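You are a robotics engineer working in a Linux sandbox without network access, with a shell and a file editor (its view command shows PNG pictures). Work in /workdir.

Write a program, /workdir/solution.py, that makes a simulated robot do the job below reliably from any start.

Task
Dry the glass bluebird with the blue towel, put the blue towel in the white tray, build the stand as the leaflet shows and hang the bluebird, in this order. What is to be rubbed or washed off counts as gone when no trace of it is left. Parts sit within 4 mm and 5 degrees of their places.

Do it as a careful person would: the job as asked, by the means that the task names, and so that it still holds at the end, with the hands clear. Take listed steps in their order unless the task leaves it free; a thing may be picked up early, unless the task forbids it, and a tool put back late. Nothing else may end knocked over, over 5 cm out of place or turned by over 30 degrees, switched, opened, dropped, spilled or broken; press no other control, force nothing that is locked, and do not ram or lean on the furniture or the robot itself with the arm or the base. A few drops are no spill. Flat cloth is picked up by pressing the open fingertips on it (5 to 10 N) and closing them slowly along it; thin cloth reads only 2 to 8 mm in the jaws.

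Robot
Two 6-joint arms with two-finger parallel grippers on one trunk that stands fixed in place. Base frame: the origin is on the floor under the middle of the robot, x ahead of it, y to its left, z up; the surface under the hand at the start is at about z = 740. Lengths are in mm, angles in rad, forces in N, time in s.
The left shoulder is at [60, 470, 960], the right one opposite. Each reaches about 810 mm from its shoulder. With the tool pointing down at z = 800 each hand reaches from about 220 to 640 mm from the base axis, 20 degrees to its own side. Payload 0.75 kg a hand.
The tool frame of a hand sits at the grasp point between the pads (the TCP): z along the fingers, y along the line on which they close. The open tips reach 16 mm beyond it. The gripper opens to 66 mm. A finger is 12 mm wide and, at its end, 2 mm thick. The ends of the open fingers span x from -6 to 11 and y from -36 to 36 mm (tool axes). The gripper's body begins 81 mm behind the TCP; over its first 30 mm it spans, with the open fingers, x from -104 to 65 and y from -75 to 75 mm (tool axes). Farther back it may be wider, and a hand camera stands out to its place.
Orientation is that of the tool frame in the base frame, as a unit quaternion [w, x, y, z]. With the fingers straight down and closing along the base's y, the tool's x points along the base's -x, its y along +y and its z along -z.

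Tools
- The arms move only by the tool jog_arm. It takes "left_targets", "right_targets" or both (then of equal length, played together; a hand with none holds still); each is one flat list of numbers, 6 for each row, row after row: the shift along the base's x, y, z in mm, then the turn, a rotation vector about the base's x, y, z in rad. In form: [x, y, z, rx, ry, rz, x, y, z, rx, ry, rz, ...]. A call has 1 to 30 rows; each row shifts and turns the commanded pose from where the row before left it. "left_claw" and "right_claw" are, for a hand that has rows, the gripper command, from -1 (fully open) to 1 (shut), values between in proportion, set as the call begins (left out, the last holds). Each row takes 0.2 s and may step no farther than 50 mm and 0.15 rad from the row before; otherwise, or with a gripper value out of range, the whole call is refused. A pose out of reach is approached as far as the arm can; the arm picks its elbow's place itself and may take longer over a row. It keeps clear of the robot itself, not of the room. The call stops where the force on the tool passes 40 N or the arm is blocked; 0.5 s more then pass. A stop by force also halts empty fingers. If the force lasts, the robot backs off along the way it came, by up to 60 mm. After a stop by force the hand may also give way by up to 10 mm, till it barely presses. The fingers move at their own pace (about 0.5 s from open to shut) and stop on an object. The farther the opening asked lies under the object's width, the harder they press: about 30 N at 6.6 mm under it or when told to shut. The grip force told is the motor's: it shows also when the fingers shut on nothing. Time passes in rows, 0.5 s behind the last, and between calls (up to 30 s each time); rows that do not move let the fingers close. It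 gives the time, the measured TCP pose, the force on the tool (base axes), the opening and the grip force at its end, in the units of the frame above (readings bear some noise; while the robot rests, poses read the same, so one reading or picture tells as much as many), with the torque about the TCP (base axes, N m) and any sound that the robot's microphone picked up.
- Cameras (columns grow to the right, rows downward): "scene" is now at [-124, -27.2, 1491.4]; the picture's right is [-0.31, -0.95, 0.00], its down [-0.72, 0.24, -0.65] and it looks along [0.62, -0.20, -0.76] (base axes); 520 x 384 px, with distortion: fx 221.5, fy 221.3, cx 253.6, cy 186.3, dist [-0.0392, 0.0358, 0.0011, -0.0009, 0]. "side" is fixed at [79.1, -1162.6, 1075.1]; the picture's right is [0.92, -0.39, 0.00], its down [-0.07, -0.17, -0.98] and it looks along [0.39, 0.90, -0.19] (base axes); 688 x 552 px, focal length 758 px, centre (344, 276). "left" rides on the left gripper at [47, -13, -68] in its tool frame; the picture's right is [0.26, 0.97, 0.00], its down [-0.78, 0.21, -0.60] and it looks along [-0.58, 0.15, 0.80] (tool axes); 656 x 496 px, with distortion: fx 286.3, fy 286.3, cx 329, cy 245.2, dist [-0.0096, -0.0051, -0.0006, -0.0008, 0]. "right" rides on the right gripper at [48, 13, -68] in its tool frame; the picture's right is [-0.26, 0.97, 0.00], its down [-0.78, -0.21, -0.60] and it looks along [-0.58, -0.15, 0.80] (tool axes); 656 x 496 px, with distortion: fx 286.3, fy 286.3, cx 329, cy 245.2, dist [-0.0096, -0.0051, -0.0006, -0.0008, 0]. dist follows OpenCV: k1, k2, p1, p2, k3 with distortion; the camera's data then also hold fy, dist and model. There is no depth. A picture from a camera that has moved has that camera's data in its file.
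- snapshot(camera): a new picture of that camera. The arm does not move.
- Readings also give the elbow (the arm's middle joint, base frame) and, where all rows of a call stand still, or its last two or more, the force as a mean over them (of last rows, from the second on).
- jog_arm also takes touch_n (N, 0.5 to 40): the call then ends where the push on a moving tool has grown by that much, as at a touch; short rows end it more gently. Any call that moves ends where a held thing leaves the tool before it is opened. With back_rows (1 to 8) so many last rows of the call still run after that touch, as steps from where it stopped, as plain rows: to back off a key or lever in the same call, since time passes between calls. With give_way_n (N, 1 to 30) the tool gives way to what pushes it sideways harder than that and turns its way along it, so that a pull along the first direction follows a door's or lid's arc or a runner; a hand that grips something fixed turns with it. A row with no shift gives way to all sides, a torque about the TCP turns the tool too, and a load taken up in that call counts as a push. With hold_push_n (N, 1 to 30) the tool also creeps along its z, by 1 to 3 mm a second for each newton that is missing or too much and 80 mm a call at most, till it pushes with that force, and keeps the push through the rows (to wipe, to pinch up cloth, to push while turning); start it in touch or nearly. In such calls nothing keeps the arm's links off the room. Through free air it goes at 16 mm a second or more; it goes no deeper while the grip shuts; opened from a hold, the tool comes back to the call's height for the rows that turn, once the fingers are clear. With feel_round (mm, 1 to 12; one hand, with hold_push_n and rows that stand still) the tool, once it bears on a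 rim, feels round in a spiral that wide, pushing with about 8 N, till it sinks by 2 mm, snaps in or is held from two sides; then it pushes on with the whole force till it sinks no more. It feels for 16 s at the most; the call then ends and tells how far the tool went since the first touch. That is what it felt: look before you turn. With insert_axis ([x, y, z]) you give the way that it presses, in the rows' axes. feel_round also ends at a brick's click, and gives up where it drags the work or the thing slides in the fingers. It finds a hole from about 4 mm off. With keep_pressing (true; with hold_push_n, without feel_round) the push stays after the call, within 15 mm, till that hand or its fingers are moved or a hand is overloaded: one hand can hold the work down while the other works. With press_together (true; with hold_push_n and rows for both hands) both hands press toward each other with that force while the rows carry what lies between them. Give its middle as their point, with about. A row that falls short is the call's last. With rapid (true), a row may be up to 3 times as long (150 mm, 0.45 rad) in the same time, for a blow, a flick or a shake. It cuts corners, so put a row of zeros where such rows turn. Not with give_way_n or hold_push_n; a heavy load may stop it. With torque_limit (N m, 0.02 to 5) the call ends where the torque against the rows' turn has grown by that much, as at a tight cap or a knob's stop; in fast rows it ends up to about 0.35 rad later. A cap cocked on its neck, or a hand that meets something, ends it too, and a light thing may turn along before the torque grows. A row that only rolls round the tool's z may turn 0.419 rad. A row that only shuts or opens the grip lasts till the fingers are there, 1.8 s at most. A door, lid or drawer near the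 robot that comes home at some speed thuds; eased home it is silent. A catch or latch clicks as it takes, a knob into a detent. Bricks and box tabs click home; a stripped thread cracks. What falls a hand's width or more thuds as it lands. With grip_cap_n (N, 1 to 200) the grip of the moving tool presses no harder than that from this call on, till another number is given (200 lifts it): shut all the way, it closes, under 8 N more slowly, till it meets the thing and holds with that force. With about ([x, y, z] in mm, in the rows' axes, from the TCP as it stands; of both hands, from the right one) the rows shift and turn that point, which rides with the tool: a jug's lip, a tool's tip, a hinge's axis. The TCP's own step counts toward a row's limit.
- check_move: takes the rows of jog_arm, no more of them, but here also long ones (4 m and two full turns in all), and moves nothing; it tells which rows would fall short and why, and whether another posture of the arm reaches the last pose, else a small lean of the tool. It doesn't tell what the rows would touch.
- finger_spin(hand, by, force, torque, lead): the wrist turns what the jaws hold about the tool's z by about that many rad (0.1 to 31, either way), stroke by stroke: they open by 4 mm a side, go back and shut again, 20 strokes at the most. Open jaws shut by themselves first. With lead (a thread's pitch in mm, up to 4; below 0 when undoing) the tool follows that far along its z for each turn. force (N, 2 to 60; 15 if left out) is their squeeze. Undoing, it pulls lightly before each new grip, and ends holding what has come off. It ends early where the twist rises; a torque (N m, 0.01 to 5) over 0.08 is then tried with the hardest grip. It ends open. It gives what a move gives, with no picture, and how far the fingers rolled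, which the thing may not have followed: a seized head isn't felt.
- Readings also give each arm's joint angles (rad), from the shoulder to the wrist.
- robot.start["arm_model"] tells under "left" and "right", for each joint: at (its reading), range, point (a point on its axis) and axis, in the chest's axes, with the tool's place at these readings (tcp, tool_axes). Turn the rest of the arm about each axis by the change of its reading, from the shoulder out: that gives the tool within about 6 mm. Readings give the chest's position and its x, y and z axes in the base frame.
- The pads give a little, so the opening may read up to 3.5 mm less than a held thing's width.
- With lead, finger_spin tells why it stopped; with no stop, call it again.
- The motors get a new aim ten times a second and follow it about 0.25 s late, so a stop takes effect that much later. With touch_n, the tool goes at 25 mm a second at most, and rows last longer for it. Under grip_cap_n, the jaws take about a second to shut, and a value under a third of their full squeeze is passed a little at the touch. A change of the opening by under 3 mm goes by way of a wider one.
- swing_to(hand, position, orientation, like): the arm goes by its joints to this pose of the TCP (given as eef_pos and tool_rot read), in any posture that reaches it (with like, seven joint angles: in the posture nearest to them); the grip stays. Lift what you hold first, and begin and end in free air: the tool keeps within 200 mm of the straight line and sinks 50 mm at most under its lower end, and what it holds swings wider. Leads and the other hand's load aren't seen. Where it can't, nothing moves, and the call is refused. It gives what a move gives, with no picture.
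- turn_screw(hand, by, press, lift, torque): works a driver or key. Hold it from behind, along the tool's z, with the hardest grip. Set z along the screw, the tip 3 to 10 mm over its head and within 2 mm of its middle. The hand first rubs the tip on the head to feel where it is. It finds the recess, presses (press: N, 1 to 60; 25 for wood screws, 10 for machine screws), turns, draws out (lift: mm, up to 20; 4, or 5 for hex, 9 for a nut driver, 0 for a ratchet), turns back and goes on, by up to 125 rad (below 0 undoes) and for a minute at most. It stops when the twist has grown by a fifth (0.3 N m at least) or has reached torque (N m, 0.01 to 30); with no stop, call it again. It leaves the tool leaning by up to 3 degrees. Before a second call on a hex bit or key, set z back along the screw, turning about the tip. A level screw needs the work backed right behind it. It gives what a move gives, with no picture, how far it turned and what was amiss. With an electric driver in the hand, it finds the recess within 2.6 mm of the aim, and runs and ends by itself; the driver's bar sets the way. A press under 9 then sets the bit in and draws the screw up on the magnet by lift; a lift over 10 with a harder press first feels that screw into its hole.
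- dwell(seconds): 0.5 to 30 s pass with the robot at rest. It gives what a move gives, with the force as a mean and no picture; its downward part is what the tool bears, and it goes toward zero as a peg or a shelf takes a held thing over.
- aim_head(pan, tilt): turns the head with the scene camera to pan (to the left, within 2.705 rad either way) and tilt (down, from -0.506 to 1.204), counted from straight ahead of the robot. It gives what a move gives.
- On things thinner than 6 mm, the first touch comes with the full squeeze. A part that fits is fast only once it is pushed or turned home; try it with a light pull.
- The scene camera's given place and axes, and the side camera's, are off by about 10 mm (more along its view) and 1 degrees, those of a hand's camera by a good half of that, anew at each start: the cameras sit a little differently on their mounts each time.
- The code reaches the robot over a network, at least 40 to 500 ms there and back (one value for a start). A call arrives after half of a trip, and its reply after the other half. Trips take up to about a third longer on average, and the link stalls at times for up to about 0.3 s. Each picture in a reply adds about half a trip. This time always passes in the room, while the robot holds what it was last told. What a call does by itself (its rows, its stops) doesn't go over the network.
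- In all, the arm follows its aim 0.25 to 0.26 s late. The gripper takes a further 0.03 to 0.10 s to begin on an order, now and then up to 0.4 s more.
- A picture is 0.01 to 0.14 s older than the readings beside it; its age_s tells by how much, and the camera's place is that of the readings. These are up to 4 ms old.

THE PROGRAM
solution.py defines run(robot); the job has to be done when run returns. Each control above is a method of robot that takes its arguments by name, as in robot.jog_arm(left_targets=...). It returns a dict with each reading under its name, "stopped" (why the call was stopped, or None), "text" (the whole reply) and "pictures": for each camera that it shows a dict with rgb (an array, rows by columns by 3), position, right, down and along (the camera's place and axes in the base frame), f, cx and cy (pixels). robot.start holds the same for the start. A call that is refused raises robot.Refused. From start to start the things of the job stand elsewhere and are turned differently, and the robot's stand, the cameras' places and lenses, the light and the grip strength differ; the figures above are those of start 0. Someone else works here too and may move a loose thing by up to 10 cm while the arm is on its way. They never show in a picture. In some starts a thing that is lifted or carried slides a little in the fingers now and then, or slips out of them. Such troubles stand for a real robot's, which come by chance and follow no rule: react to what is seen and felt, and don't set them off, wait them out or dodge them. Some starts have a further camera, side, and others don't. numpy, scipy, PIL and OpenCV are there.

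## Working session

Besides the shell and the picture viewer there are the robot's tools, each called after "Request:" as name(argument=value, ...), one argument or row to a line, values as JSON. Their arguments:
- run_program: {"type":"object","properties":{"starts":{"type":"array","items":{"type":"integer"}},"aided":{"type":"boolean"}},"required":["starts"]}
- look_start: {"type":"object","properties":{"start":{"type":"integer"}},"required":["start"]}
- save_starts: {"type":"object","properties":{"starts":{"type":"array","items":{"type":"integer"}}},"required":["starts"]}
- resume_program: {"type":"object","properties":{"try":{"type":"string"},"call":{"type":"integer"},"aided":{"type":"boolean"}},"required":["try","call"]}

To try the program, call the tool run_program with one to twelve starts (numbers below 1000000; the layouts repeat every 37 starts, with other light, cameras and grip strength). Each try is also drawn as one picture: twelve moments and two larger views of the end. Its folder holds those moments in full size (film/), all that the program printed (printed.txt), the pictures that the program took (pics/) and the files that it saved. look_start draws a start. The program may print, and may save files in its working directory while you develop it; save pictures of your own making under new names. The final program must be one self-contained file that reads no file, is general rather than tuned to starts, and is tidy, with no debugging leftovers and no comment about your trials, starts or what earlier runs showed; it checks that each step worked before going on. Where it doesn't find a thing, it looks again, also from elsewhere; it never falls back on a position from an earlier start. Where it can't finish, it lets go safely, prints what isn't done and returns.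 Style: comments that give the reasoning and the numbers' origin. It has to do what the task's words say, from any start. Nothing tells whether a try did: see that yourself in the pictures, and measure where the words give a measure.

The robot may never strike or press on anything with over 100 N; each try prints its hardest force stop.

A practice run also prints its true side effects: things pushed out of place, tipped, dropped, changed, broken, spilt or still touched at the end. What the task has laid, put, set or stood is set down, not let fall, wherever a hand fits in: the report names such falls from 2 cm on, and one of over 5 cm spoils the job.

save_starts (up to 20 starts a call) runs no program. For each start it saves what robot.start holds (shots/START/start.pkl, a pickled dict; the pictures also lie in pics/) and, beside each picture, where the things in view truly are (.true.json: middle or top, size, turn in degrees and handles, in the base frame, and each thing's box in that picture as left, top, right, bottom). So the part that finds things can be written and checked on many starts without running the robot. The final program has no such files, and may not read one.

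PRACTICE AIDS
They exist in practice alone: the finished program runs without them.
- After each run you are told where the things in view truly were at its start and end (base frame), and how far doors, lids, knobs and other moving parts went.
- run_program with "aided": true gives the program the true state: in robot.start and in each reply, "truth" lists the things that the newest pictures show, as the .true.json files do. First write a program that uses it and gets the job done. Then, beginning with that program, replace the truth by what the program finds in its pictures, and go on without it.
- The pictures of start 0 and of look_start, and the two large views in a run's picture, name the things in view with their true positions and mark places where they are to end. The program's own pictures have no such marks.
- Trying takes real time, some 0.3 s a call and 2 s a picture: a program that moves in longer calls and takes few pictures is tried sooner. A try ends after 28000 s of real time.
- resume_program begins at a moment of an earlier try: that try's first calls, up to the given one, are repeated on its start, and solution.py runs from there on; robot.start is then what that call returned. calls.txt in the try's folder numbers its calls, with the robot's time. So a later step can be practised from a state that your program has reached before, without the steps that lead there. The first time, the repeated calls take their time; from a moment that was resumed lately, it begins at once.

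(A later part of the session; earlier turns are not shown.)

Request:
run_program(
  starts=[257,258,259,260,261,262,263,268,272,274,282,284],
)

```text
start 257: the program ran to its end; ended at 720 s after 368 calls; force stops 0; side effects: none; picture: runs/027_start257/film.png
truly, at the start (base frame, mm): blue towel middle [383.0, -50.0, 748.0], its own corners [[316.0, 31.0, 746.0], [316.0, -132.0, 750.0], [455.0, -121.0, 748.0], [455.0, 21.0, 755.0]], 83% lying open; glass bluebird middle [491.0, 120.0, 787.0], turned -90.0 degrees; dish top [389.0, -316.0, 744.0], turned -96.0 degrees; slate stand base middle [517.0, -73.0, 757.0], turned 95.0 degrees; brass upright middle [595.0, -280.0, 847.0], turned -90.0 degrees; brass upright middle [595.0, -330.0, 847.0], turned -90.0 degrees; oak cross bar middle [527.0, -297.0, 748.0], turned -84.0 degrees; brass hook middle [667.0, -342.0, 746.0], turned -106.0 degrees; white tray middle [389.0, -316.0, 752.0], turned -96.0 degrees
truly, at the end (base frame, mm): blue towel middle [390.0, -332.0, 764.0], its own corners [[317.0, -351.0, 808.0], [388.0, -395.0, 753.0], [422.0, -282.0, 798.0], [373.0, -277.0, 755.0]], 34% lying open; glass bluebird middle [388.0, -113.0, 867.0], turned 179.0 degrees; dish top [389.0, -316.0, 744.0], turned -96.0 degrees; slate stand base middle [386.0, -146.0, 757.0], turned 179.0 degrees; brass upright middle [311.0, -144.0, 847.0], turned -42.0 degrees; brass upright middle [461.0, -146.0, 847.0], turned -149.0 degrees; oak cross bar middle [385.0, -144.0, 938.0], turned 0.0 degrees; brass hook middle [385.0, -125.0, 943.0], turned 180.0 degrees; heart case middle [375.0, -655.0, 748.0], turned -90.0 degrees; wax pot middle [470.0, -655.0, 748.0], turned -90.0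 degrees; white tray middle [389.0, -316.0, 752.0], turned -96.0 degrees; mailer left inner wall middle [440.0, -783.0, 741.0], turned to 0.0 degrees (shut 90.0, open 0.0); buffer middle [560.0, -655.0, 748.0], turned -90.0 degrees; mailer left wall top middle [440.0, -823.0, 741.0], turned to 0.0 degrees (shut 90.0, open 0.0)
truly, parts that move: mailer left inner wall turns from 90 (shut) to 0 (open) degrees: 0 at the start, 0 to 0 on the way, 0 at the end; mailer left wall top turns from 90 (shut) to 0 (open) degrees: 0 at the start, 0 to 0 on the way, 0 at the end; mailer left front ear turns from 90 (shut) to 0 (open) degrees: -0 at the start, -0 to -0 on the way, -0 at the end
clock 720.0 looks 94

start 258: the program ran to its end; ended at 794 s after 378 calls; force stops 0; side effects: none; picture: runs/027_start258/film.png
truly, at the start (base frame, mm): blue towel middle [383.0, -100.0, 748.0], its own corners [[316.0, -19.0, 746.0], [316.0, -182.0, 750.0], [455.0, -171.0, 748.0], [455.0, -29.0, 755.0]], 83% lying open; glass bluebird middle [491.0, 70.0, 787.0], turned -90.0 degrees; dish top [393.0, -360.0, 744.0], turned -82.0 degrees; slate stand base middle [583.0, -119.0, 757.0], turned 94.0 degrees; brass upright middle [595.0, -330.0, 847.0], turned -90.0 degrees; brass upright middle [595.0, -380.0, 847.0], turned -90.0 degrees; oak cross bar middle [657.0, -503.0, 748.0], turned -72.0 degrees; brass hook middle [550.0, -320.0, 746.0], turned 136.0 degrees; heart case middle [375.0, -705.0, 748.0], turned -90.0 degrees; mailer left front ear middle [344.0, -929.0, 741.0], turned to -0.0 degrees (shut 90.0, open 0.0); mailer left inner wall middle [440.0, -833.0, 741.0], turned to 0.0 degrees (shut 90.0, open 0.0); wax pot middle [470.0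, -705.0, 748.0], turned -90.0 degrees; mailer left wall top middle [440.0, -873.0, 741.0], turned to 0.0 degrees (shut 90.0, open 0.0); mailer left outer wall middle [440.0, -914.0, 741.0], turned to -0.0 degrees (shut 90.0, open 0.0); buffer middle [560.0, -705.0, 748.0], turned -90.0 degrees; mailer front wall middle [343.0, -1050.0, 741.0], turned to -0.0 degrees (shut 90.0, open 0.0)
truly, at the end (base frame, mm): blue towel middle [391.0, -377.0, 761.0], its own corners [[345.0, -323.0, 781.0], [347.0, -435.0, 786.0], [466.0, -419.0, 755.0], [439.0, -323.0, 758.0]], 42% lying open; glass bluebird middle [404.0, -126.0, 867.0], turned -173.0 degrees; dish top [393.0, -360.0, 744.0], turned -82.0 degrees; slate stand base middle [406.0, -160.0, 757.0], turned -173.0 degrees; brass upright middle [331.0, -168.0, 847.0], turned -37.0 degrees; brass upright middle [480.0, -150.0, 847.0], turned -55.0 degrees; oak cross bar middle [406.0, -158.0, 938.0], turned 7.0 degrees; brass hook middle [403.0, -140.0, 943.0], turned -172.0 degrees; heart case middle [375.0, -705.0, 748.0], turned -90.0 degrees; white tray middle [393.0, -360.0, 752.0], turned -82.0 degrees; wax pot middle [470.0, -705.0, 748.0], turned -90.0 degrees; buffer middle [560.0, -705.0, 748.0], turned -90.0 degrees; mailer left inner wall middle [440.0, -833.0, 741.0], turned to 0.0 degrees (shut 90.0, open 0.0)
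truly, parts that move: mailer left front ear turns from 90 (shut) to 0 (open) degrees: -0 at the start, -0 to -0 on the way, -0 at the end; mailer left inner wall turns from 90 (shut) to 0 (open) degrees: 0 at the start, 0 to 0 on the way, 0 at the end; mailer left wall top turns from 90 (shut) to 0 (open) degrees: 0 at the start, 0 to 0 on the way, 0 at the end; mailer left outer wall turns from 90 (shut) to 0 (open) degrees: -0 at the start, -0 to -0 on the way, -0 at the end; mailer front wall turns from 90 (shut) to 0 (open) degrees: -0 at the start, -0 to -0 on the way, -0 at the end; mailer left lid wing turns from 90 (shut) to 0 (open) degrees: 0 at the start, 0 to 0 on the way, 0 at the end
Trouble: the second upright is not where it was
Trouble: the second upright is not where it was
clock 793.8 looks 98

start 259: the program ran to its end; ended at 885 s after 422 calls; force stops 0; side effects: none; picture: runs/027_start259/film.png
truly, at the start (base frame, mm): blue towel middle [383.0, -50.0, 748.0], its own corners [[316.0, 31.0, 746.0], [316.0, -132.0, 750.0], [455.0, -121.0, 748.0], [455.0, 21.0, 755.0]], 83% lying open; glass bluebird middle [491.0, 120.0, 787.0], turned -90.0 degrees; dish top [418.0, -261.0, 744.0], turned -90.0 degrees; slate stand base middle [585.0, -95.0, 757.0], turned -76.0 degrees; brass upright middle [595.0, -280.0, 847.0], turned -90.0 degrees; brass upright middle [595.0, -330.0, 847.0], turned -90.0 degrees; oak cross bar middle [510.0, -459.0, 748.0], turned 14.0 degrees; brass hook middle [515.0, -507.0, 747.0], turned 75.0 degrees; white tray middle [418.0, -261.0, 752.0], turned -90.0 degrees; wax pot middle [470.0, -655.0, 748.0], turned -90.0 degrees; buffer middle [560.0, -655.0, 748.0], turned -90.0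 degrees; heart case middle [375.0, -655.0, 748.0], turned -90.0 degrees
truly, at the end (base frame, mm): blue towel middle [408.0, -249.0, 758.0], its own corners [[325.0, -279.0, 771.0], [449.0, -310.0, 774.0], [429.0, -193.0, 764.0], [390.0, -207.0, 767.0]], 36% lying open; glass bluebird middle [535.0, -66.0, 867.0], turned -93.0 degrees; dish top [418.0, -261.0, 744.0], turned -90.0 degrees; slate stand base middle [569.0, -72.0, 757.0], turned -93.0 degrees; brass upright middle [563.0, -146.0, 847.0], turned -152.0 degrees; brass upright middle [572.0, 3.0, 847.0], turned -127.0 degrees; oak cross bar middle [566.0, -71.0, 938.0], turned 87.0 degrees; brass hook middle [548.0, -70.0, 943.0], turned -93.0 degrees; heart case middle [375.0, -655.0, 748.0], turned -90.0 degrees; wax pot middle [470.0, -655.0, 748.0], turned -90.0 degrees; mailer left inner wall middle [440.0, -783.0, 741.0], turned to 0.0 degrees (shut 90.0, open 0.0); buffer middle [560.0, -655.0, 748.0], turned -90.0 degrees; mailer left wall top middle [440.0, -823.0, 741.0], turned to 0.0 degrees (shut 90.0, open 0.0); white tray middle [418.0, -261.0, 752.0], turned -90.0 degrees; mailer left front ear middle [344.0, -879.0, 741.0], turned to -0.0 degrees (shut 90.0, open 0.0)
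truly, parts that move: mailer left inner wall turns from 90 (shut) to 0 (open) degrees: 0 at the start, 0 to 0 on the way, 0 at the end; mailer left wall top turns from 90 (shut) to 0 (open) degrees: 0 at the start, 0 to 0 on the way, 0 at the end; mailer left front ear turns from 90 (shut) to 0 (open) degrees: -0 at the start, -0 to -0 on the way, -0 at the end; mailer left outer wall turns from 90 (shut) to 0 (open) degrees: -0 at the start, -0 to -0 on the way, -0 at the end; mailer left back ear turns from 90 (shut) to 0 (open) degrees: 0 at the start, 0 to 0 on the way, 0 at the end; light switch rocker turns from -7 (shut) to 7 (open) degrees: 7 at the start, 7 to 7 on the way, 7 at the end
clock 885.2 looks 108

start 260: the program ran to its end; ended at 815 s after 407 calls; force stops 0; side effects: none; picture: runs/027_start260/film.png
truly, at the start (base frame, mm): blue towel middle [383.0, 50.0, 748.0], its own corners [[316.0, 131.0, 746.0], [316.0, -32.0, 750.0], [455.0, -21.0, 748.0], [455.0, 121.0, 755.0]], 83% lying open; glass bluebird middle [491.0, 220.0, 787.0], turned -90.0 degrees; dish top [380.0, -245.0, 744.0], turned -89.0 degrees; slate stand base middle [584.0, 0.0, 757.0], turned 102.0 degrees; brass upright middle [595.0, -180.0, 847.0], turned -90.0 degrees; brass upright middle [595.0, -230.0, 847.0], turned -90.0 degrees; oak cross bar middle [534.0, -292.0, 748.0], turned 103.0 degrees; brass hook middle [424.0, -74.0, 746.0], turned 78.0 degrees; mailer left outer wall middle [440.0, -764.0, 741.0], turned to -0.0 degrees (shut 90.0, open 0.0); mailer left wall top middle [440.0, -723.0, 741.0], turned to 0.0 degrees (shut 90.0, open 0.0); mailer left inner wall middle [440.0, -683.0, 741.0], turned to 0.0 degrees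 (shut 90.0, open 0.0); mailer left front ear middle [344.0, -779.0, 741.0], turned to -0.0 degrees (shut 90.0, open 0.0); mailer left back ear middle [535.0, -779.0, 741.0], turned to 0.0 degrees (shut 90.0, open 0.0); mailer middle [440.0, -900.0, 741.0], turned -90.0 degrees; mailer front wall middle [343.0, -900.0, 741.0], turned to -0.0 degrees (shut 90.0, open 0.0); mailer back wall middle [536.0, -900.0, 741.0], turned to -0.0 degrees (shut 90.0, open 0.0)
truly, at the end (base frame, mm): blue towel middle [390.0, -256.0, 761.0], its own corners [[333.0, -307.0, 779.0], [382.0, -316.0, 776.0], [436.0, -204.0, 785.0], [362.0, -195.0, 759.0]], 33% lying open; glass bluebird middle [428.0, 43.0, 867.0], turned 164.0 degrees; dish top [380.0, -245.0, 744.0], turned -89.0 degrees; slate stand base middle [416.0, 13.0, 757.0], turned 165.0 degrees; brass upright middle [344.0, 33.0, 847.0], turned -58.0 degrees; brass upright middle [489.0, -5.0, 847.0], turned -134.0 degrees; oak cross bar middle [417.0, 15.0, 938.0], turned -14.0 degrees; brass hook middle [422.0, 32.0, 943.0], turned 166.0 degrees; heart case middle [375.0, -555.0, 748.0], turned -90.0 degrees; wax pot middle [470.0, -555.0, 748.0], turned -90.0 degrees; mailer left inner wall middle [440.0, -683.0, 741.0], turned to 0.0 degrees (shut 90.0, open 0.0); mailer left wall top middle [440.0, -723.0, 741.0], turned to 0.0 degrees (shut 90.0, open 0.0); mailer left front ear middle [344.0, -779.0, 741.0], turned to -0.0 degrees (shut 90.0, open 0.0); buffer middle [560.0, -555.0, 748.0], turned -90.0 degrees; mailer left outer wall middle [440.0, -764.0, 741.0], turned to -0.0 degrees (shut 90.0, open 0.0); white tray middle [380.0, -245.0, 752.0], turned -89.0 degrees
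truly, parts that move: mailer left outer wall turns from 90 (shut) to 0 (open) degrees: -0 at the start, -0 to -0 on the way, -0 at the end; mailer left wall top turns from 90 (shut) to 0 (open) degrees: 0 at the start, 0 to 0 on the way, 0 at the end; mailer left inner wall turns from 90 (shut) to 0 (open) degrees: 0 at the start, 0 to 0 on the way, 0 at the end; mailer left front ear turns from 90 (shut) to 0 (open) degrees: -0 at the start, -0 to -0 on the way, -0 at the end; mailer left back ear turns from 90 (shut) to 0 (open) degrees: 0 at the start, 0 to 0 on the way, 0 at the end; mailer front wall turns from 90 (shut) to 0 (open) degrees: -0 at the start, -0 to -0 on the way, -0 at the end; mailer back wall turns from 90 (shut) to 0 (open) degrees: -0 at the start, -0 to -0 on the way, -0 at the end; mailer left lid wing turns from 90 (shut) to 0 (open) degrees: 0 at the start, 0 to 0 on the way, 0 at the end
clock 814.7 looks 103

start 261: the program ran to its end; ended at 1069 s after 481 calls; force stops 0; side effects: none; picture: runs/027_start261/film.png
truly, at the start (base frame, mm): blue towel middle [333.0, 0.0, 748.0], its own corners [[266.0, 81.0, 746.0], [266.0, -82.0, 750.0], [405.0, -71.0, 748.0], [405.0, 71.0, 755.0]], 83% lying open; glass bluebird middle [441.0, 170.0, 787.0], turned -90.0 degrees; dish top [377.0, -290.0, 744.0], turned -96.0 degrees; slate stand base middle [544.0, -86.0, 757.0], turned 87.0 degrees; brass upright middle [545.0, -230.0, 847.0], turned -90.0 degrees; brass upright middle [545.0, -280.0, 847.0], turned -90.0 degrees; oak cross bar middle [714.0, -411.0, 748.0], turned -115.0 degrees; brass hook middle [768.0, -353.0, 757.0], turned 163.0 degrees; mailer left inner wall middle [390.0, -733.0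, 741.0], turned to 0.0 degrees (shut 90.0, open 0.0); mailer left wall top middle [390.0, -773.0, 741.0], turned to 0.0 degrees (shut 90.0, open 0.0); mailer left front ear middle [294.0, -829.0, 741.0], turned to -0.0 degrees (shut 90.0, open 0.0); mailer left outer wall middle [390.0, -814.0, 741.0], turned to -0.0 degrees (shut 90.0, open 0.0); heart case middle [325.0, -605.0, 748.0], turned -90.0 degrees; wax pot middle [420.0, -605.0, 748.0], turned -90.0 degrees; mailer left back ear middle [485.0, -829.0, 741.0], turned to 0.0 degrees (shut 90.0, open 0.0); mailer front wall middle [293.0, -950.0, 741.0], turned to -0.0 degrees (shut 90.0, open 0.0)
truly, at the end (base frame, mm): blue towel middle [375.0, -292.0, 756.0], its own corners [[333.0, -212.0, 754.0], [301.0, -348.0, 758.0], [424.0, -359.0, 772.0], [447.0, -252.0, 767.0]], 57% lying open; glass bluebird middle [410.0, -82.0, 867.0], turned 156.0 degrees; dish top [377.0, -290.0, 744.0], turned -96.0 degrees; slate stand base middle [394.0, -111.0, 757.0], turned 157.0 degrees; brass upright middle [326.0, -81.0, 847.0], turned -52.0 degrees; brass upright middle [464.0, -139.0, 847.0], turned -157.0 degrees; oak cross bar middle [395.0, -109.0, 938.0], turned 157.0 degrees; brass hook middle [403.0, -92.0, 943.0], turned 157.0 degrees; heart case middle [325.0, -605.0, 748.0], turned -90.0 degrees; wax pot middle [420.0, -605.0, 748.0], turned -90.0 degrees; mailer left inner wall middle [390.0, -733.0, 741.0], turned to 0.0 degrees (shut 90.0, open 0.0); buffer middle [510.0, -605.0, 748.0], turned -90.0 degrees; mailer left wall top middle [390.0, -773.0, 741.0], turned to 0.0 degrees (shut 90.0, open 0.0); mailer left front ear middle [294.0, -829.0, 741.0], turned to -0.0 degrees (shut 90.0, open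 0.0); mailer left outer wall middle [390.0, -814.0, 741.0], turned to -0.0 degrees (shut 90.0, open 0.0); white tray middle [377.0, -290.0, 752.0], turned -96.0 degrees
truly, parts that move: mailer left inner wall turns from 90 (shut) to 0 (open) degrees: 0 at the start, 0 to 0 on the way, 0 at the end; mailer left wall top turns from 90 (shut) to 0 (open) degrees: 0 at the start, 0 to 0 on the way, 0 at the end; mailer left front ear turns from 90 (shut) to 0 (open) degrees: -0 at the start, -0 to -0 on the way, -0 at the end; mailer left outer wall turns from 90 (shut) to 0 (open) degrees: -0 at the start, -0 to -0 on the way, -0 at the end; mailer left back ear turns from 90 (shut) to 0 (open) degrees: 0 at the start, 0 to 0 on the way, 0 at the end; mailer front wall turns from 90 (shut) to 0 (open) degrees: -0 at the start, -0 to -0 on the way, -0 at the end; mailer left lid wing turns from 90 (shut) to 0 (open) degrees: 0 at the start, 0 to 0 on the way, 0 at the end
Trouble: not found: tray
Trouble: the hook did not sit in the jaws as it should
clock 1068.5 looks 137

start 262: the program ran to its end; ended at 761 s after 392 calls; force stops 0; side effects: none; picture: runs/027_start262/film.png
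truly, at the start (base frame, mm): blue towel middle [333.0, 50.0, 748.0], its own corners [[266.0, 131.0, 746.0], [266.0, -32.0, 750.0], [405.0, -21.0, 748.0], [405.0, 121.0, 755.0]], 83% lying open; glass bluebird middle [441.0, 220.0, 787.0], turned -90.0 degrees; dish top [357.0, -256.0, 744.0], turned -97.0 degrees; slate stand base middle [547.0, 4.0, 757.0], turned 92.0 degrees; brass upright middle [545.0, -180.0, 847.0], turned -90.0 degrees; brass upright middle [545.0, -230.0, 847.0], turned -90.0 degrees; oak cross bar middle [438.0, 10.0, 748.0], turned 100.0 degrees; brass hook middle [492.0, -168.0, 746.0], turned -94.0 degrees; mailer left inner wall middle [390.0, -683.0, 741.0], turned to 0.0 degrees (shut 90.0, open 0.0); mailer left wall top middle [390.0, -723.0, 741.0], turned to 0.0 degrees (shut 90.0, open 0.0); mailer left outer wall middle [390.0, -764.0, 741.0], turned to -0.0 degrees (shut 90.0, open 0.0); mailer left front ear middle [294.0, -779.0, 741.0], turned to -0.0 degrees (shut 90.0, open 0.0); heart case middle [325.0, -555.0, 748.0], turned -90.0 degrees; wax pot middle [420.0, -555.0, 748.0], turned -90.0 degrees; mailer left back ear middle [485.0, -779.0, 741.0], turned to 0.0 degrees (shut 90.0, open 0.0); mailer front wall middle [293.0, -900.0, 741.0], turned to -0.0 degrees (shut 90.0, open 0.0)
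truly, at the end (base frame, mm): blue towel middle [352.0, -264.0, 755.0], its own corners [[310.0, -189.0, 763.0], [295.0, -322.0, 770.0], [405.0, -325.0, 762.0], [418.0, -217.0, 760.0]], 54% lying open; glass bluebird middle [432.0, -25.0, 867.0], turned 168.0 degrees; dish top [357.0, -256.0, 744.0], turned -97.0 degrees; slate stand base middle [422.0, -58.0, 757.0], turned 169.0 degrees; brass upright middle [348.0, -43.0, 847.0], turned -71.0 degrees; brass upright middle [496.0, -71.0, 847.0], turned -144.0 degrees; oak cross bar middle [423.0, -56.0, 938.0], turned -11.0 degrees; brass hook middle [426.0, -38.0, 943.0], turned 169.0 degrees; heart case middle [325.0, -555.0, 748.0], turned -90.0 degrees; wax pot middle [420.0, -555.0, 748.0], turned -90.0 degrees; mailer left inner wall middle [390.0, -683.0, 741.0], turned to 0.0 degrees (shut 90.0, open 0.0); mailer left wall top middle [390.0, -723.0, 741.0], turned to 0.0 degrees (shut 90.0, open 0.0); buffer middle [510.0, -555.0, 748.0], turned -90.0 degrees; mailer left front ear middle [294.0, -779.0, 741.0], turned to -0.0 degrees (shut 90.0, open 0.0); mailer left outer wall middle [390.0, -764.0, 741.0], turned to -0.0 degrees (shut 90.0, open 0.0); mailer left back ear middle [485.0, -779.0, 741.0], turned to 0.0 degrees (shut 90.0, open 0.0)
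truly, parts that move: mailer left inner wall turns from 90 (shut) to 0 (open) degrees: 0 at the start, 0 to 0 on the way, 0 at the end; mailer left wall top turns from 90 (shut) to 0 (open) degrees: 0 at the start, 0 to 0 on the way, 0 at the end; mailer left outer wall turns from 90 (shut) to 0 (open) degrees: -0 at the start, -0 to -0 on the way, -0 at the end; mailer left front ear turns from 90 (shut) to 0 (open) degrees: -0 at the start, -0 to -0 on the way, -0 at the end; mailer left back ear turns from 90 (shut) to 0 (open) degrees: 0 at the start, 0 to 0 on the way, 0 at the end; mailer front wall turns from 90 (shut) to 0 (open) degrees: -0 at the start, -0 to -0 on the way, -0 at the end
Trouble: the bar is not where it was
clock 760.7 looks 103

start 263: the program ran to its end; ended at 756 s after 351 calls; force stops 0; side effects: none; picture: runs/027_start263/film.png
truly, at the start (base frame, mm): blue towel middle [333.0, 50.0, 748.0], its own corners [[266.0, 131.0, 746.0], [266.0, -32.0, 750.0], [405.0, -20.0, 748.0], [405.0, 121.0, 755.0]], 83% lying open; glass bluebird middle [441.0, 220.0, 787.0], turned -90.0 degrees; dish top [338.0, -231.0, 744.0], turned -92.0 degrees; slate stand base middle [479.0, 20.0, 757.0], turned -89.0 degrees; brass upright middle [545.0, -180.0, 847.0], turned -90.0 degrees; brass upright middle [545.0, -230.0, 847.0], turned -90.0 degrees; oak cross bar middle [544.0, -368.0, 748.0], turned -125.0 degrees; brass hook middle [470.0, -138.0, 746.0], turned -156.0 degrees; mailer left inner wall middle [390.0, -683.0, 741.0], turned to 0.0 degrees (shut 90.0, open 0.0); mailer left wall top middle [390.0, -723.0, 741.0], turned to 0.0 degrees (shut 90.0, open 0.0); mailer left outer wall middle [390.0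, -764.0, 741.0], turned to -0.0 degrees (shut 90.0, open 0.0); mailer left front ear middle [295.0, -778.0, 741.0], turned to -0.0 degrees (shut 90.0, open 0.0); heart case middle [325.0, -555.0, 748.0], turned -90.0 degrees; wax pot middle [420.0, -555.0, 748.0], turned -90.0 degrees; mailer left back ear middle [485.0, -778.0, 741.0], turned to 0.0 degrees (shut 90.0, open 0.0); buffer middle [510.0, -555.0, 748.0], turned -90.0 degrees
truly, at the end (base frame, mm): blue towel middle [340.0, -233.0, 760.0], its own corners [[279.0, -287.0, 773.0], [376.0, -305.0, 759.0], [400.0, -182.0, 792.0], [331.0, -171.0, 761.0]], 38% lying open; glass bluebird middle [447.0, 24.0, 867.0], turned -91.0 degrees; dish top [338.0, -232.0, 744.0], turned -92.0 degrees; slate stand base middle [479.0, 20.0, 757.0], turned -89.0 degrees; brass upright middle [479.0, -55.0, 847.0], turned -166.0 degrees; brass upright middle [477.0, 95.0, 847.0], turned -91.0 degrees; oak cross bar middle [477.0, 21.0, 938.0], turned -89.0 degrees; brass hook middle [459.0, 20.0, 943.0], turned -89.0 degrees; heart case middle [325.0, -555.0, 748.0], turned -90.0 degrees; wax pot middle [420.0, -555.0, 748.0], turned -90.0 degrees; mailer left inner wall middle [390.0, -683.0, 741.0], turned to 0.0 degrees (shut 90.0, open 0.0); mailer left wall top middle [390.0, -723.0, 741.0], turned to 0.0 degrees (shut 90.0, open 0.0); buffer middle [510.0, -555.0, 748.0], turned -90.0 degrees; mailer left front ear middle [295.0, -778.0, 741.0], turned to -0.0 degrees (shut 90.0, open 0.0); mailer left outer wall middle [390.0, -764.0, 741.0], turned to -0.0 degrees (shut 90.0, open 0.0); mailer left back ear middle [485.0, -778.0, 741.0], turned to 0.0 degrees (shut 90.0, open 0.0)
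truly, parts that move: mailer left inner wall turns from 90 (shut) to 0 (open) degrees: 0 at the start, 0 to 0 on the way, 0 at the end; mailer left wall top turns from 90 (shut) to 0 (open) degrees: 0 at the start, 0 to 0 on the way, 0 at the end; mailer left outer wall turns from 90 (shut) to 0 (open) degrees: -0 at the start, -0 to -0 on the way, -0 at the end; mailer left front ear turns from 90 (shut) to 0 (open) degrees: -0 at the start, -0 to -0 on the way, -0 at the end; mailer left back ear turns from 90 (shut) to 0 (open) degrees: 0 at the start, 0 to 0 on the way, 0 at the end; light switch rocker turns from -7 (shut) to 7 (open) degrees: 7 at the start, 7 to 7 on the way, 7 at the end; mailer left lid wing turns from 90 (shut) to 0 (open) degrees: 0 at the start, 0 to 0 on the way, 0 at the end
clock 755.9 looks 93

start 268: the program ran to its end; ended at 755 s after 399 calls; force stops 0; side effects: none; picture: runs/027_start268/film.png
truly, at the start (base frame, mm): blue towel middle [333.0, 100.0, 748.0], its own corners [[266.0, 181.0, 746.0], [266.0, 18.0, 750.0], [405.0, 29.0, 748.0], [405.0, 171.0, 755.0]], 83% lying open; glass bluebird middle [441.0, 270.0, 787.0], turned -90.0 degrees; dish top [345.0, -121.0, 744.0], turned -87.0 degrees; slate stand base middle [528.0, 39.0, 757.0], turned -104.0 degrees; brass upright middle [545.0, -130.0, 847.0], turned -90.0 degrees; brass upright middle [545.0, -180.0, 847.0], turned -90.0 degrees; oak cross bar middle [651.0, -335.0, 748.0], turned 175.0 degrees; brass hook middle [566.0, -301.0, 746.0], turned -26.0 degrees; mailer left wall top middle [390.0, -673.0, 741.0], turned to 0.0 degrees (shut 90.0, open 0.0); mailer left outer wall middle [390.0, -714.0, 741.0], turned to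 -0.0 degrees (shut 90.0, open 0.0); mailer left inner wall middle [390.0, -633.0, 741.0], turned to 0.0 degrees (shut 90.0, open 0.0); mailer left front ear middle [294.0, -729.0, 741.0], turned to -0.0 degrees (shut 90.0, open 0.0); mailer left back ear middle [485.0, -729.0, 741.0], turned to 0.0 degrees (shut 90.0, open 0.0); heart case middle [325.0, -505.0, 748.0], turned -90.0 degrees; wax pot middle [420.0, -505.0, 748.0], turned -90.0 degrees; mailer middle [390.0, -850.0, 741.0], turned -90.0 degrees
truly, at the end (base frame, mm): blue towel middle [351.0, -124.0, 762.0], its own corners [[340.0, -163.0, 820.0], [396.0, -172.0, 774.0], [415.0, -76.0, 751.0], [304.0, -63.0, 769.0]], 39% lying open; glass bluebird middle [497.0, 49.0, 867.0], turned -107.0 degrees; dish top [345.0, -121.0, 744.0], turned -87.0 degrees; slate stand base middle [528.0, 39.0, 757.0], turned -104.0 degrees; brass upright middle [508.0, -33.0, 847.0], turned -6.0 degrees; brass upright middle [545.0, 112.0, 847.0], turned -48.0 degrees; oak cross bar middle [526.0, 39.0, 938.0], turned -104.0 degrees; brass hook middle [508.0, 43.0, 943.0], turned -104.0 degrees; heart case middle [325.0, -505.0, 748.0], turned -90.0 degrees; mailer left inner wall middle [390.0, -633.0, 741.0], turned to 0.0 degrees (shut 90.0, open 0.0); wax pot middle [420.0, -505.0, 748.0], turned -90.0 degrees; mailer left wall top middle [390.0, -673.0, 741.0], turned to 0.0 degrees (shut 90.0, open 0.0); mailer left front ear middle [294.0, -729.0, 741.0], turned to -0.0 degrees (shut 90.0, open 0.0); mailer left outer wall middle [390.0, -714.0, 741.0], turned to -0.0 degrees (shut 90.0, open 0.0); buffer middle [510.0, -505.0, 748.0], turned -90.0 degrees; mailer left back ear middle [485.0, -729.0, 741.0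], turned to 0.0 degrees (shut 90.0, open 0.0)
truly, parts that move: mailer left wall top turns from 90 (shut) to 0 (open) degrees: 0 at the start, 0 to 0 on the way, 0 at the end; mailer left outer wall turns from 90 (shut) to 0 (open) degrees: -0 at the start, -0 to -0 on the way, -0 at the end; mailer left inner wall turns from 90 (shut) to 0 (open) degrees: 0 at the start, 0 to 0 on the way, 0 at the end; mailer left front ear turns from 90 (shut) to 0 (open) degrees: -0 at the start, -0 to -0 on the way, -0 at the end; mailer left back ear turns from 90 (shut) to 0 (open) degrees: 0 at the start, 0 to 0 on the way, 0 at the end; mailer left lid wing turns from 90 (shut) to 0 (open) degrees: 0 at the start, 0 to 0 on the way, 0 at the end; light switch rocker turns from -7 (shut) to 7 (open) degrees: 7 at the start, 7 to 7 on the way, 7 at the end
Trouble: the jaws read 0.0 mm on the hook
clock 754.8 looks 102

start 272: the program ran to its end; ended at 711 s after 352 calls; force stops 0; side effects: none; picture: runs/027_start272/film.png
truly, at the start (base frame, mm): blue towel middle [383.0, 50.0, 748.0], its own corners [[316.0, 131.0, 746.0], [316.0, -32.0, 750.0], [455.0, -21.0, 748.0], [455.0, 121.0, 755.0]], 83% lying open; glass bluebird middle [491.0, 220.0, 787.0], turned -90.0 degrees; dish top [378.0, -190.0, 744.0], turned -95.0 degrees; slate stand base middle [554.0, 22.0, 757.0], turned -104.0 degrees; brass upright middle [595.0, -180.0, 847.0], turned -90.0 degrees; brass upright middle [595.0, -230.0, 847.0], turned -90.0 degrees; oak cross bar middle [532.0, -224.0, 748.0], turned -102.0 degrees; brass hook middle [521.0, -371.0, 746.0], turned 27.0 degrees; mailer left front ear middle [344.0, -779.0, 741.0], turned to -0.0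 degrees (shut 90.0, open 0.0); mailer left wall top middle [440.0, -723.0, 741.0], turned to 0.0 degrees (shut 90.0, open 0.0); mailer left inner wall middle [440.0, -683.0, 741.0], turned to 0.0 degrees (shut 90.0, open 0.0); mailer left outer wall middle [440.0, -764.0, 741.0], turned to -0.0 degrees (shut 90.0, open 0.0); heart case middle [375.0, -555.0, 748.0], turned -90.0 degrees; mailer front wall middle [343.0, -900.0, 741.0], turned to -0.0 degrees (shut 90.0, open 0.0); wax pot middle [470.0, -555.0, 748.0], turned -90.0 degrees; mailer left back ear middle [535.0, -779.0, 741.0], turned to 0.0 degrees (shut 90.0, open 0.0)
truly, at the end (base frame, mm): blue towel middle [387.0, -178.0, 758.0], its own corners [[314.0, -219.0, 774.0], [446.0, -227.0, 785.0], [445.0, -131.0, 769.0], [369.0, -110.0, 763.0]], 46% lying open; glass bluebird middle [400.0, 82.0, 867.0], turned -157.0 degrees; dish top [378.0, -190.0, 744.0], turned -95.0 degrees; slate stand base middle [412.0, 51.0, 757.0], turned -157.0 degrees; brass upright middle [342.0, 22.0, 847.0], turned -52.0 degrees; brass upright middle [480.0, 82.0, 847.0], turned -125.0 degrees; oak cross bar middle [411.0, 53.0, 938.0], turned -156.0 degrees; brass hook middle [404.0, 69.0, 943.0], turned -156.0 degrees; heart case middle [375.0, -555.0, 748.0], turned -90.0 degrees; wax pot middle [470.0, -555.0, 748.0], turned -90.0 degrees; mailer left inner wall middle [440.0, -683.0, 741.0], turned to 0.0 degrees (shut 90.0, open 0.0); mailer left wall top middle [440.0, -723.0, 741.0], turned to 0.0 degrees (shut 90.0, open 0.0); mailer left front ear middle [344.0, -779.0, 741.0], turned to -0.0 degrees (shut 90.0, open 0.0); mailer left outer wall middle [440.0, -764.0, 741.0], turned to -0.0 degrees (shut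 90.0, open 0.0); buffer middle [560.0, -555.0, 748.0], turned -90.0 degrees; mailer left back ear middle [535.0, -779.0, 741.0], turned to 0.0 degrees (shut 90.0, open 0.0)
truly, parts that move: mailer left front ear turns from 90 (shut) to 0 (open) degrees: -0 at the start, -0 to -0 on the way, -0 at the end; mailer left wall top turns from 90 (shut) to 0 (open) degrees: 0 at the start, 0 to 0 on the way, 0 at the end; mailer left inner wall turns from 90 (shut) to 0 (open) degrees: 0 at the start, 0 to 0 on the way, 0 at the end; mailer left outer wall turns from 90 (shut) to 0 (open) degrees: -0 at the start, -0 to -0 on the way, -0 at the end; mailer front wall turns from 90 (shut) to 0 (open) degrees: -0 at the start, -0 to -0 on the way, -0 at the end; mailer left back ear turns from 90 (shut) to 0 (open) degrees: 0 at the start, 0 to 0 on the way, 0 at the end
clock 711.4 looks 89

start 274: the program ran to its end; ended at 807 s after 388 calls; force stops 0; side effects: none; picture: runs/027_start274/film.png
truly, at the start (base frame, mm): blue towel middle [383.0, -50.0, 748.0], its own corners [[316.0, 31.0, 746.0], [316.0, -132.0, 750.0], [455.0, -121.0, 748.0], [455.0, 21.0, 755.0]], 83% lying open; glass bluebird middle [491.0, 120.0, 787.0], turned -90.0 degrees; dish top [413.0, -354.0, 744.0], turned -93.0 degrees; slate stand base middle [536.0, -74.0, 757.0], turned 74.0 degrees; brass upright middle [595.0, -280.0, 847.0], turned -90.0 degrees; brass upright middle [595.0, -330.0, 847.0], turned -90.0 degrees; oak cross bar middle [545.0, -384.0, 748.0], turned 92.0 degrees; brass hook middle [649.0, -407.0, 746.0], turned 59.0 degrees; white tray middle [413.0, -354.0, 752.0], turned -93.0 degrees
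truly, at the end (base frame, mm): blue towel middle [414.0, -366.0, 760.0], its own corners [[467.0, -418.0, 753.0], [460.0, -310.0, 754.0], [357.0, -316.0, 771.0], [365.0, -388.0, 776.0]], 37% lying open; glass bluebird middle [434.0, -137.0, 867.0], turned 164.0 degrees; dish top [413.0, -354.0, 744.0], turned -93.0 degrees; slate stand base middle [425.0, -170.0, 757.0], turned 167.0 degrees; brass upright middle [352.0, -152.0, 847.0], turned -177.0 degrees; brass upright middle [498.0, -185.0, 847.0], turned -160.0 degrees; oak cross bar middle [425.0, -167.0, 938.0], turned -12.0 degrees; brass hook middle [429.0, -149.0, 943.0], turned 168.0 degrees; heart case middle [375.0, -655.0, 748.0], turned -90.0 degrees; wax pot middle [470.0, -655.0, 748.0], turned -90.0 degrees; white tray middle [413.0, -354.0, 752.0], turned -93.0 degrees; mailer left inner wall middle [440.0, -783.0, 741.0], turned to 0.0 degrees (shut 90.0, open 0.0); buffer middle [560.0, -655.0, 748.0], turned -90.0 degrees; mailer left wall top middle [440.0, -823.0, 741.0], turned to 0.0 degrees (shut 90.0, open 0.0); mailer left front ear middle [344.0, -879.0, 741.0], turned to -0.0 degrees (shut 90.0, open 0.0)
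truly, parts that move: mailer left inner wall turns from 90 (shut) to 0 (open) degrees: 0 at the start, 0 to 0 on the way, 0 at the end; mailer left wall top turns from 90 (shut) to 0 (open) degrees: 0 at the start, 0 to 0 on the way, 0 at the end; mailer left front ear turns from 90 (shut) to 0 (open) degrees: -0 at the start, -0 to -0 on the way, -0 at the end; mailer left outer wall turns from 90 (shut) to 0 (open) degrees: -0 at the start, -0 to -0 on the way, -0 at the end; mailer left lid wing turns from 90 (shut) to 0 (open) degrees: 0 at the start, 0 to 0 on the way, 0 at the end; mailer left back ear turns from 90 (shut) to 0 (open) degrees: 0 at the start, 0 to 0 on the way, 0 at the end
clock 807.4 looks 98

start 282: the program ran to its end; ended at 1133 s after 520 calls; force stops 0; side effects: none; picture: runs/027_start282/film.png
truly, at the start (base frame, mm): blue towel middle [383.0, 150.0, 748.0], its own corners [[316.0, 231.0, 746.0], [316.0, 68.0, 750.0], [455.0, 80.0, 748.0], [455.0, 221.0, 755.0]], 83% lying open; glass bluebird middle [491.0, 320.0, 787.0], turned -90.0 degrees; dish top [385.0, -97.0, 744.0], turned -93.0 degrees; slate stand base middle [597.0, 97.0, 757.0], turned -98.0 degrees; brass upright middle [595.0, -80.0, 847.0], turned -90.0 degrees; brass upright middle [595.0, -130.0, 847.0], turned -90.0 degrees; oak cross bar middle [610.0, -271.0, 748.0], turned 167.0 degrees; brass hook middle [421.0, 34.0, 746.0], turned -88.0 degrees; mailer left wall top middle [440.0, -623.0, 741.0], turned to 0.0 degrees (shut 90.0, open 0.0); mailer left front ear middle [345.0, -678.0, 741.0], turned to -0.0 degrees (shut 90.0, open 0.0); mailer left outer wall middle [440.0, -664.0, 741.0], turned to -0.0 degrees (shut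 90.0, open 0.0); mailer left inner wall middle [440.0, -583.0, 741.0], turned to 0.0 degrees (shut 90.0, open 0.0); mailer left back ear middle [535.0, -678.0, 741.0], turned to 0.0 degrees (shut 90.0, open 0.0); heart case middle [375.0, -455.0, 748.0], turned -90.0 degrees; mailer front wall middle [344.0, -800.0, 741.0], turned to -0.0 degrees (shut 90.0, open 0.0); mailer middle [440.0, -800.0, 741.0], turned -90.0 degrees
truly, at the end (base frame, mm): blue towel middle [403.0, -105.0, 757.0], its own corners [[347.0, -43.0, 752.0], [328.0, -135.0, 776.0], [462.0, -166.0, 781.0], [466.0, -54.0, 754.0]], 49% lying open; glass bluebird middle [363.0, 137.0, 867.0], turned -81.0 degrees; dish top [385.0, -97.0, 744.0], turned -93.0 degrees; slate stand base middle [396.0, 140.0, 757.0], turned -81.0 degrees; brass upright middle [407.0, 65.0, 847.0], turned -20.0 degrees; brass upright middle [383.0, 213.0, 847.0], turned -94.0 degrees; oak cross bar middle [394.0, 139.0, 938.0], turned -81.0 degrees; brass hook middle [376.0, 137.0, 943.0], turned -81.0 degrees; heart case middle [375.0, -455.0, 748.0], turned -90.0 degrees; mailer left front ear middle [345.0, -678.0, 741.0], turned to -0.0 degrees (shut 90.0, open 0.0); mailer left inner wall middle [440.0, -583.0, 741.0], turned to 0.0 degrees (shut 90.0, open 0.0); mailer left wall top middle [440.0, -623.0, 741.0], turned to 0.0 degrees (shut 90.0, open 0.0); mailer left outer wall middle [440.0, -664.0, 741.0], turned to -0.0 degrees (shut 90.0, open 0.0); wax pot middle [470.0, -455.0, 748.0], turned -90.0 degrees; mailer front wall middle [344.0, -800.0, 741.0], turned to -0.0 degrees (shut 90.0, open 0.0); mailer left back ear middle [535.0, -678.0, 741.0], turned to 0.0 degrees (shut 90.0, open 0.0)
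truly, parts that move: mailer left wall top turns from 90 (shut) to 0 (open) degrees: 0 at the start, 0 to 0 on the way, 0 at the end; mailer left front ear turns from 90 (shut) to 0 (open) degrees: -0 at the start, -0 to -0 on the way, -0 at the end; mailer left outer wall turns from 90 (shut) to 0 (open) degrees: -0 at the start, -0 to -0 on the way, -0 at the end; mailer left inner wall turns from 90 (shut) to 0 (open) degrees: 0 at the start, 0 to 0 on the way, 0 at the end; mailer left back ear turns from 90 (shut) to 0 (open) degrees: 0 at the start, 0 to 0 on the way, 0 at the end; mailer front wall turns from 90 (shut) to 0 (open) degrees: -0 at the start, -0 to -0 on the way, -0 at the end; mailer left lid wing turns from 90 (shut) to 0 (open) degrees: 0 at the start, 0 to 0 on the way, 0 at the end
Trouble: the base is not where it was
Trouble: the base is not where it was
Trouble: the base is not where it was
Trouble: the base is not where it was
Trouble: the base is not where it was
clock 1133.4 looks 128

start 284: the program ran to its end; ended at 799 s after 395 calls; force stops 0; side effects: none; picture: runs/027_start284/film.png
truly, at the start (base frame, mm): blue towel middle [383.0, 0.0, 748.0], its own corners [[316.0, 81.0, 746.0], [316.0, -82.0, 750.0], [455.0, -71.0, 748.0], [455.0, 71.0, 755.0]], 83% lying open; glass bluebird middle [491.0, 170.0, 787.0], turned -90.0 degrees; dish top [383.0, -312.0, 744.0], turned -99.0 degrees; slate stand base middle [554.0, -45.0, 757.0], turned 80.0 degrees; brass upright middle [595.0, -230.0, 847.0], turned -90.0 degrees; brass upright middle [595.0, -280.0, 847.0], turned -90.0 degrees; oak cross bar middle [544.0, -288.0, 748.0], turned 90.0 degrees; brass hook middle [396.0, -107.0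, 746.0], turned 165.0 degrees; heart case middle [375.0, -605.0, 748.0], turned -90.0 degrees; mailer left front ear middle [344.0, -829.0, 741.0], turned to -0.0 degrees (shut 90.0, open 0.0); mailer left inner wall middle [440.0, -733.0, 741.0], turned to 0.0 degrees (shut 90.0, open 0.0); mailer left wall top middle [440.0, -773.0, 741.0], turned to 0.0 degrees (shut 90.0, open 0.0); mailer left outer wall middle [440.0, -814.0, 741.0], turned to -0.0 degrees (shut 90.0, open 0.0); wax pot middle [470.0, -605.0, 748.0], turned -90.0 degrees; mailer front wall middle [343.0, -950.0, 741.0], turned to -0.0 degrees (shut 90.0, open 0.0); mailer left back ear middle [535.0, -829.0, 741.0], turned to 0.0 degrees (shut 90.0, open 0.0)
truly, at the end (base frame, mm): blue towel middle [373.0, -329.0, 757.0], its own corners [[302.0, -393.0, 760.0], [425.0, -378.0, 773.0], [441.0, -280.0, 746.0], [325.0, -274.0, 790.0]], 50% lying open; glass bluebird middle [408.0, 22.0, 867.0], turned 172.0 degrees; dish top [383.0, -312.0, 744.0], turned -99.0 degrees; slate stand base middle [398.0, -9.0, 757.0], turned 172.0 degrees; brass upright middle [324.0, 1.0, 847.0], turned -52.0 degrees; brass upright middle [473.0, -18.0, 847.0], turned -66.0 degrees; oak cross bar middle [400.0, -8.0, 938.0], turned -7.0 degrees; brass hook middle [402.0, 11.0, 943.0], turned 173.0 degrees; heart case middle [375.0, -605.0, 748.0], turned -90.0 degrees; wax pot middle [470.0, -605.0, 748.0], turned -90.0 degrees; mailer left inner wall middle [440.0, -733.0, 741.0], turned to 0.0 degrees (shut 90.0, open 0.0); white tray middle [383.0, -312.0, 752.0], turned -99.0 degrees; buffer middle [560.0, -605.0, 748.0], turned -90.0 degrees; mailer left wall top middle [440.0, -773.0, 741.0], turned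 to 0.0 degrees (shut 90.0, open 0.0); mailer left front ear middle [344.0, -829.0, 741.0], turned to -0.0 degrees (shut 90.0, open 0.0); mailer left outer wall middle [440.0, -814.0, 741.0], turned to -0.0 degrees (shut 90.0, open 0.0)
truly, parts that move: mailer left front ear turns from 90 (shut) to 0 (open) degrees: -0 at the start, -0 to -0 on the way, -0 at the end; mailer left inner wall turns from 90 (shut) to 0 (open) degrees: 0 at the start, 0 to 0 on the way, 0 at the end; mailer left wall top turns from 90 (shut) to 0 (open) degrees: 0 at the start, 0 to 0 on the way, 0 at the end; mailer left outer wall turns from 90 (shut) to 0 (open) degrees: -0 at the start, -0 to -0 on the way, -0 at the end; mailer front wall turns from 90 (shut) to 0 (open) degrees: -0 at the start, -0 to -0 on the way, -0 at the end; mailer left back ear turns from 90 (shut) to 0 (open) degrees: 0 at the start, 0 to 0 on the way, 0 at the end
clock 798.5 looks 98
```

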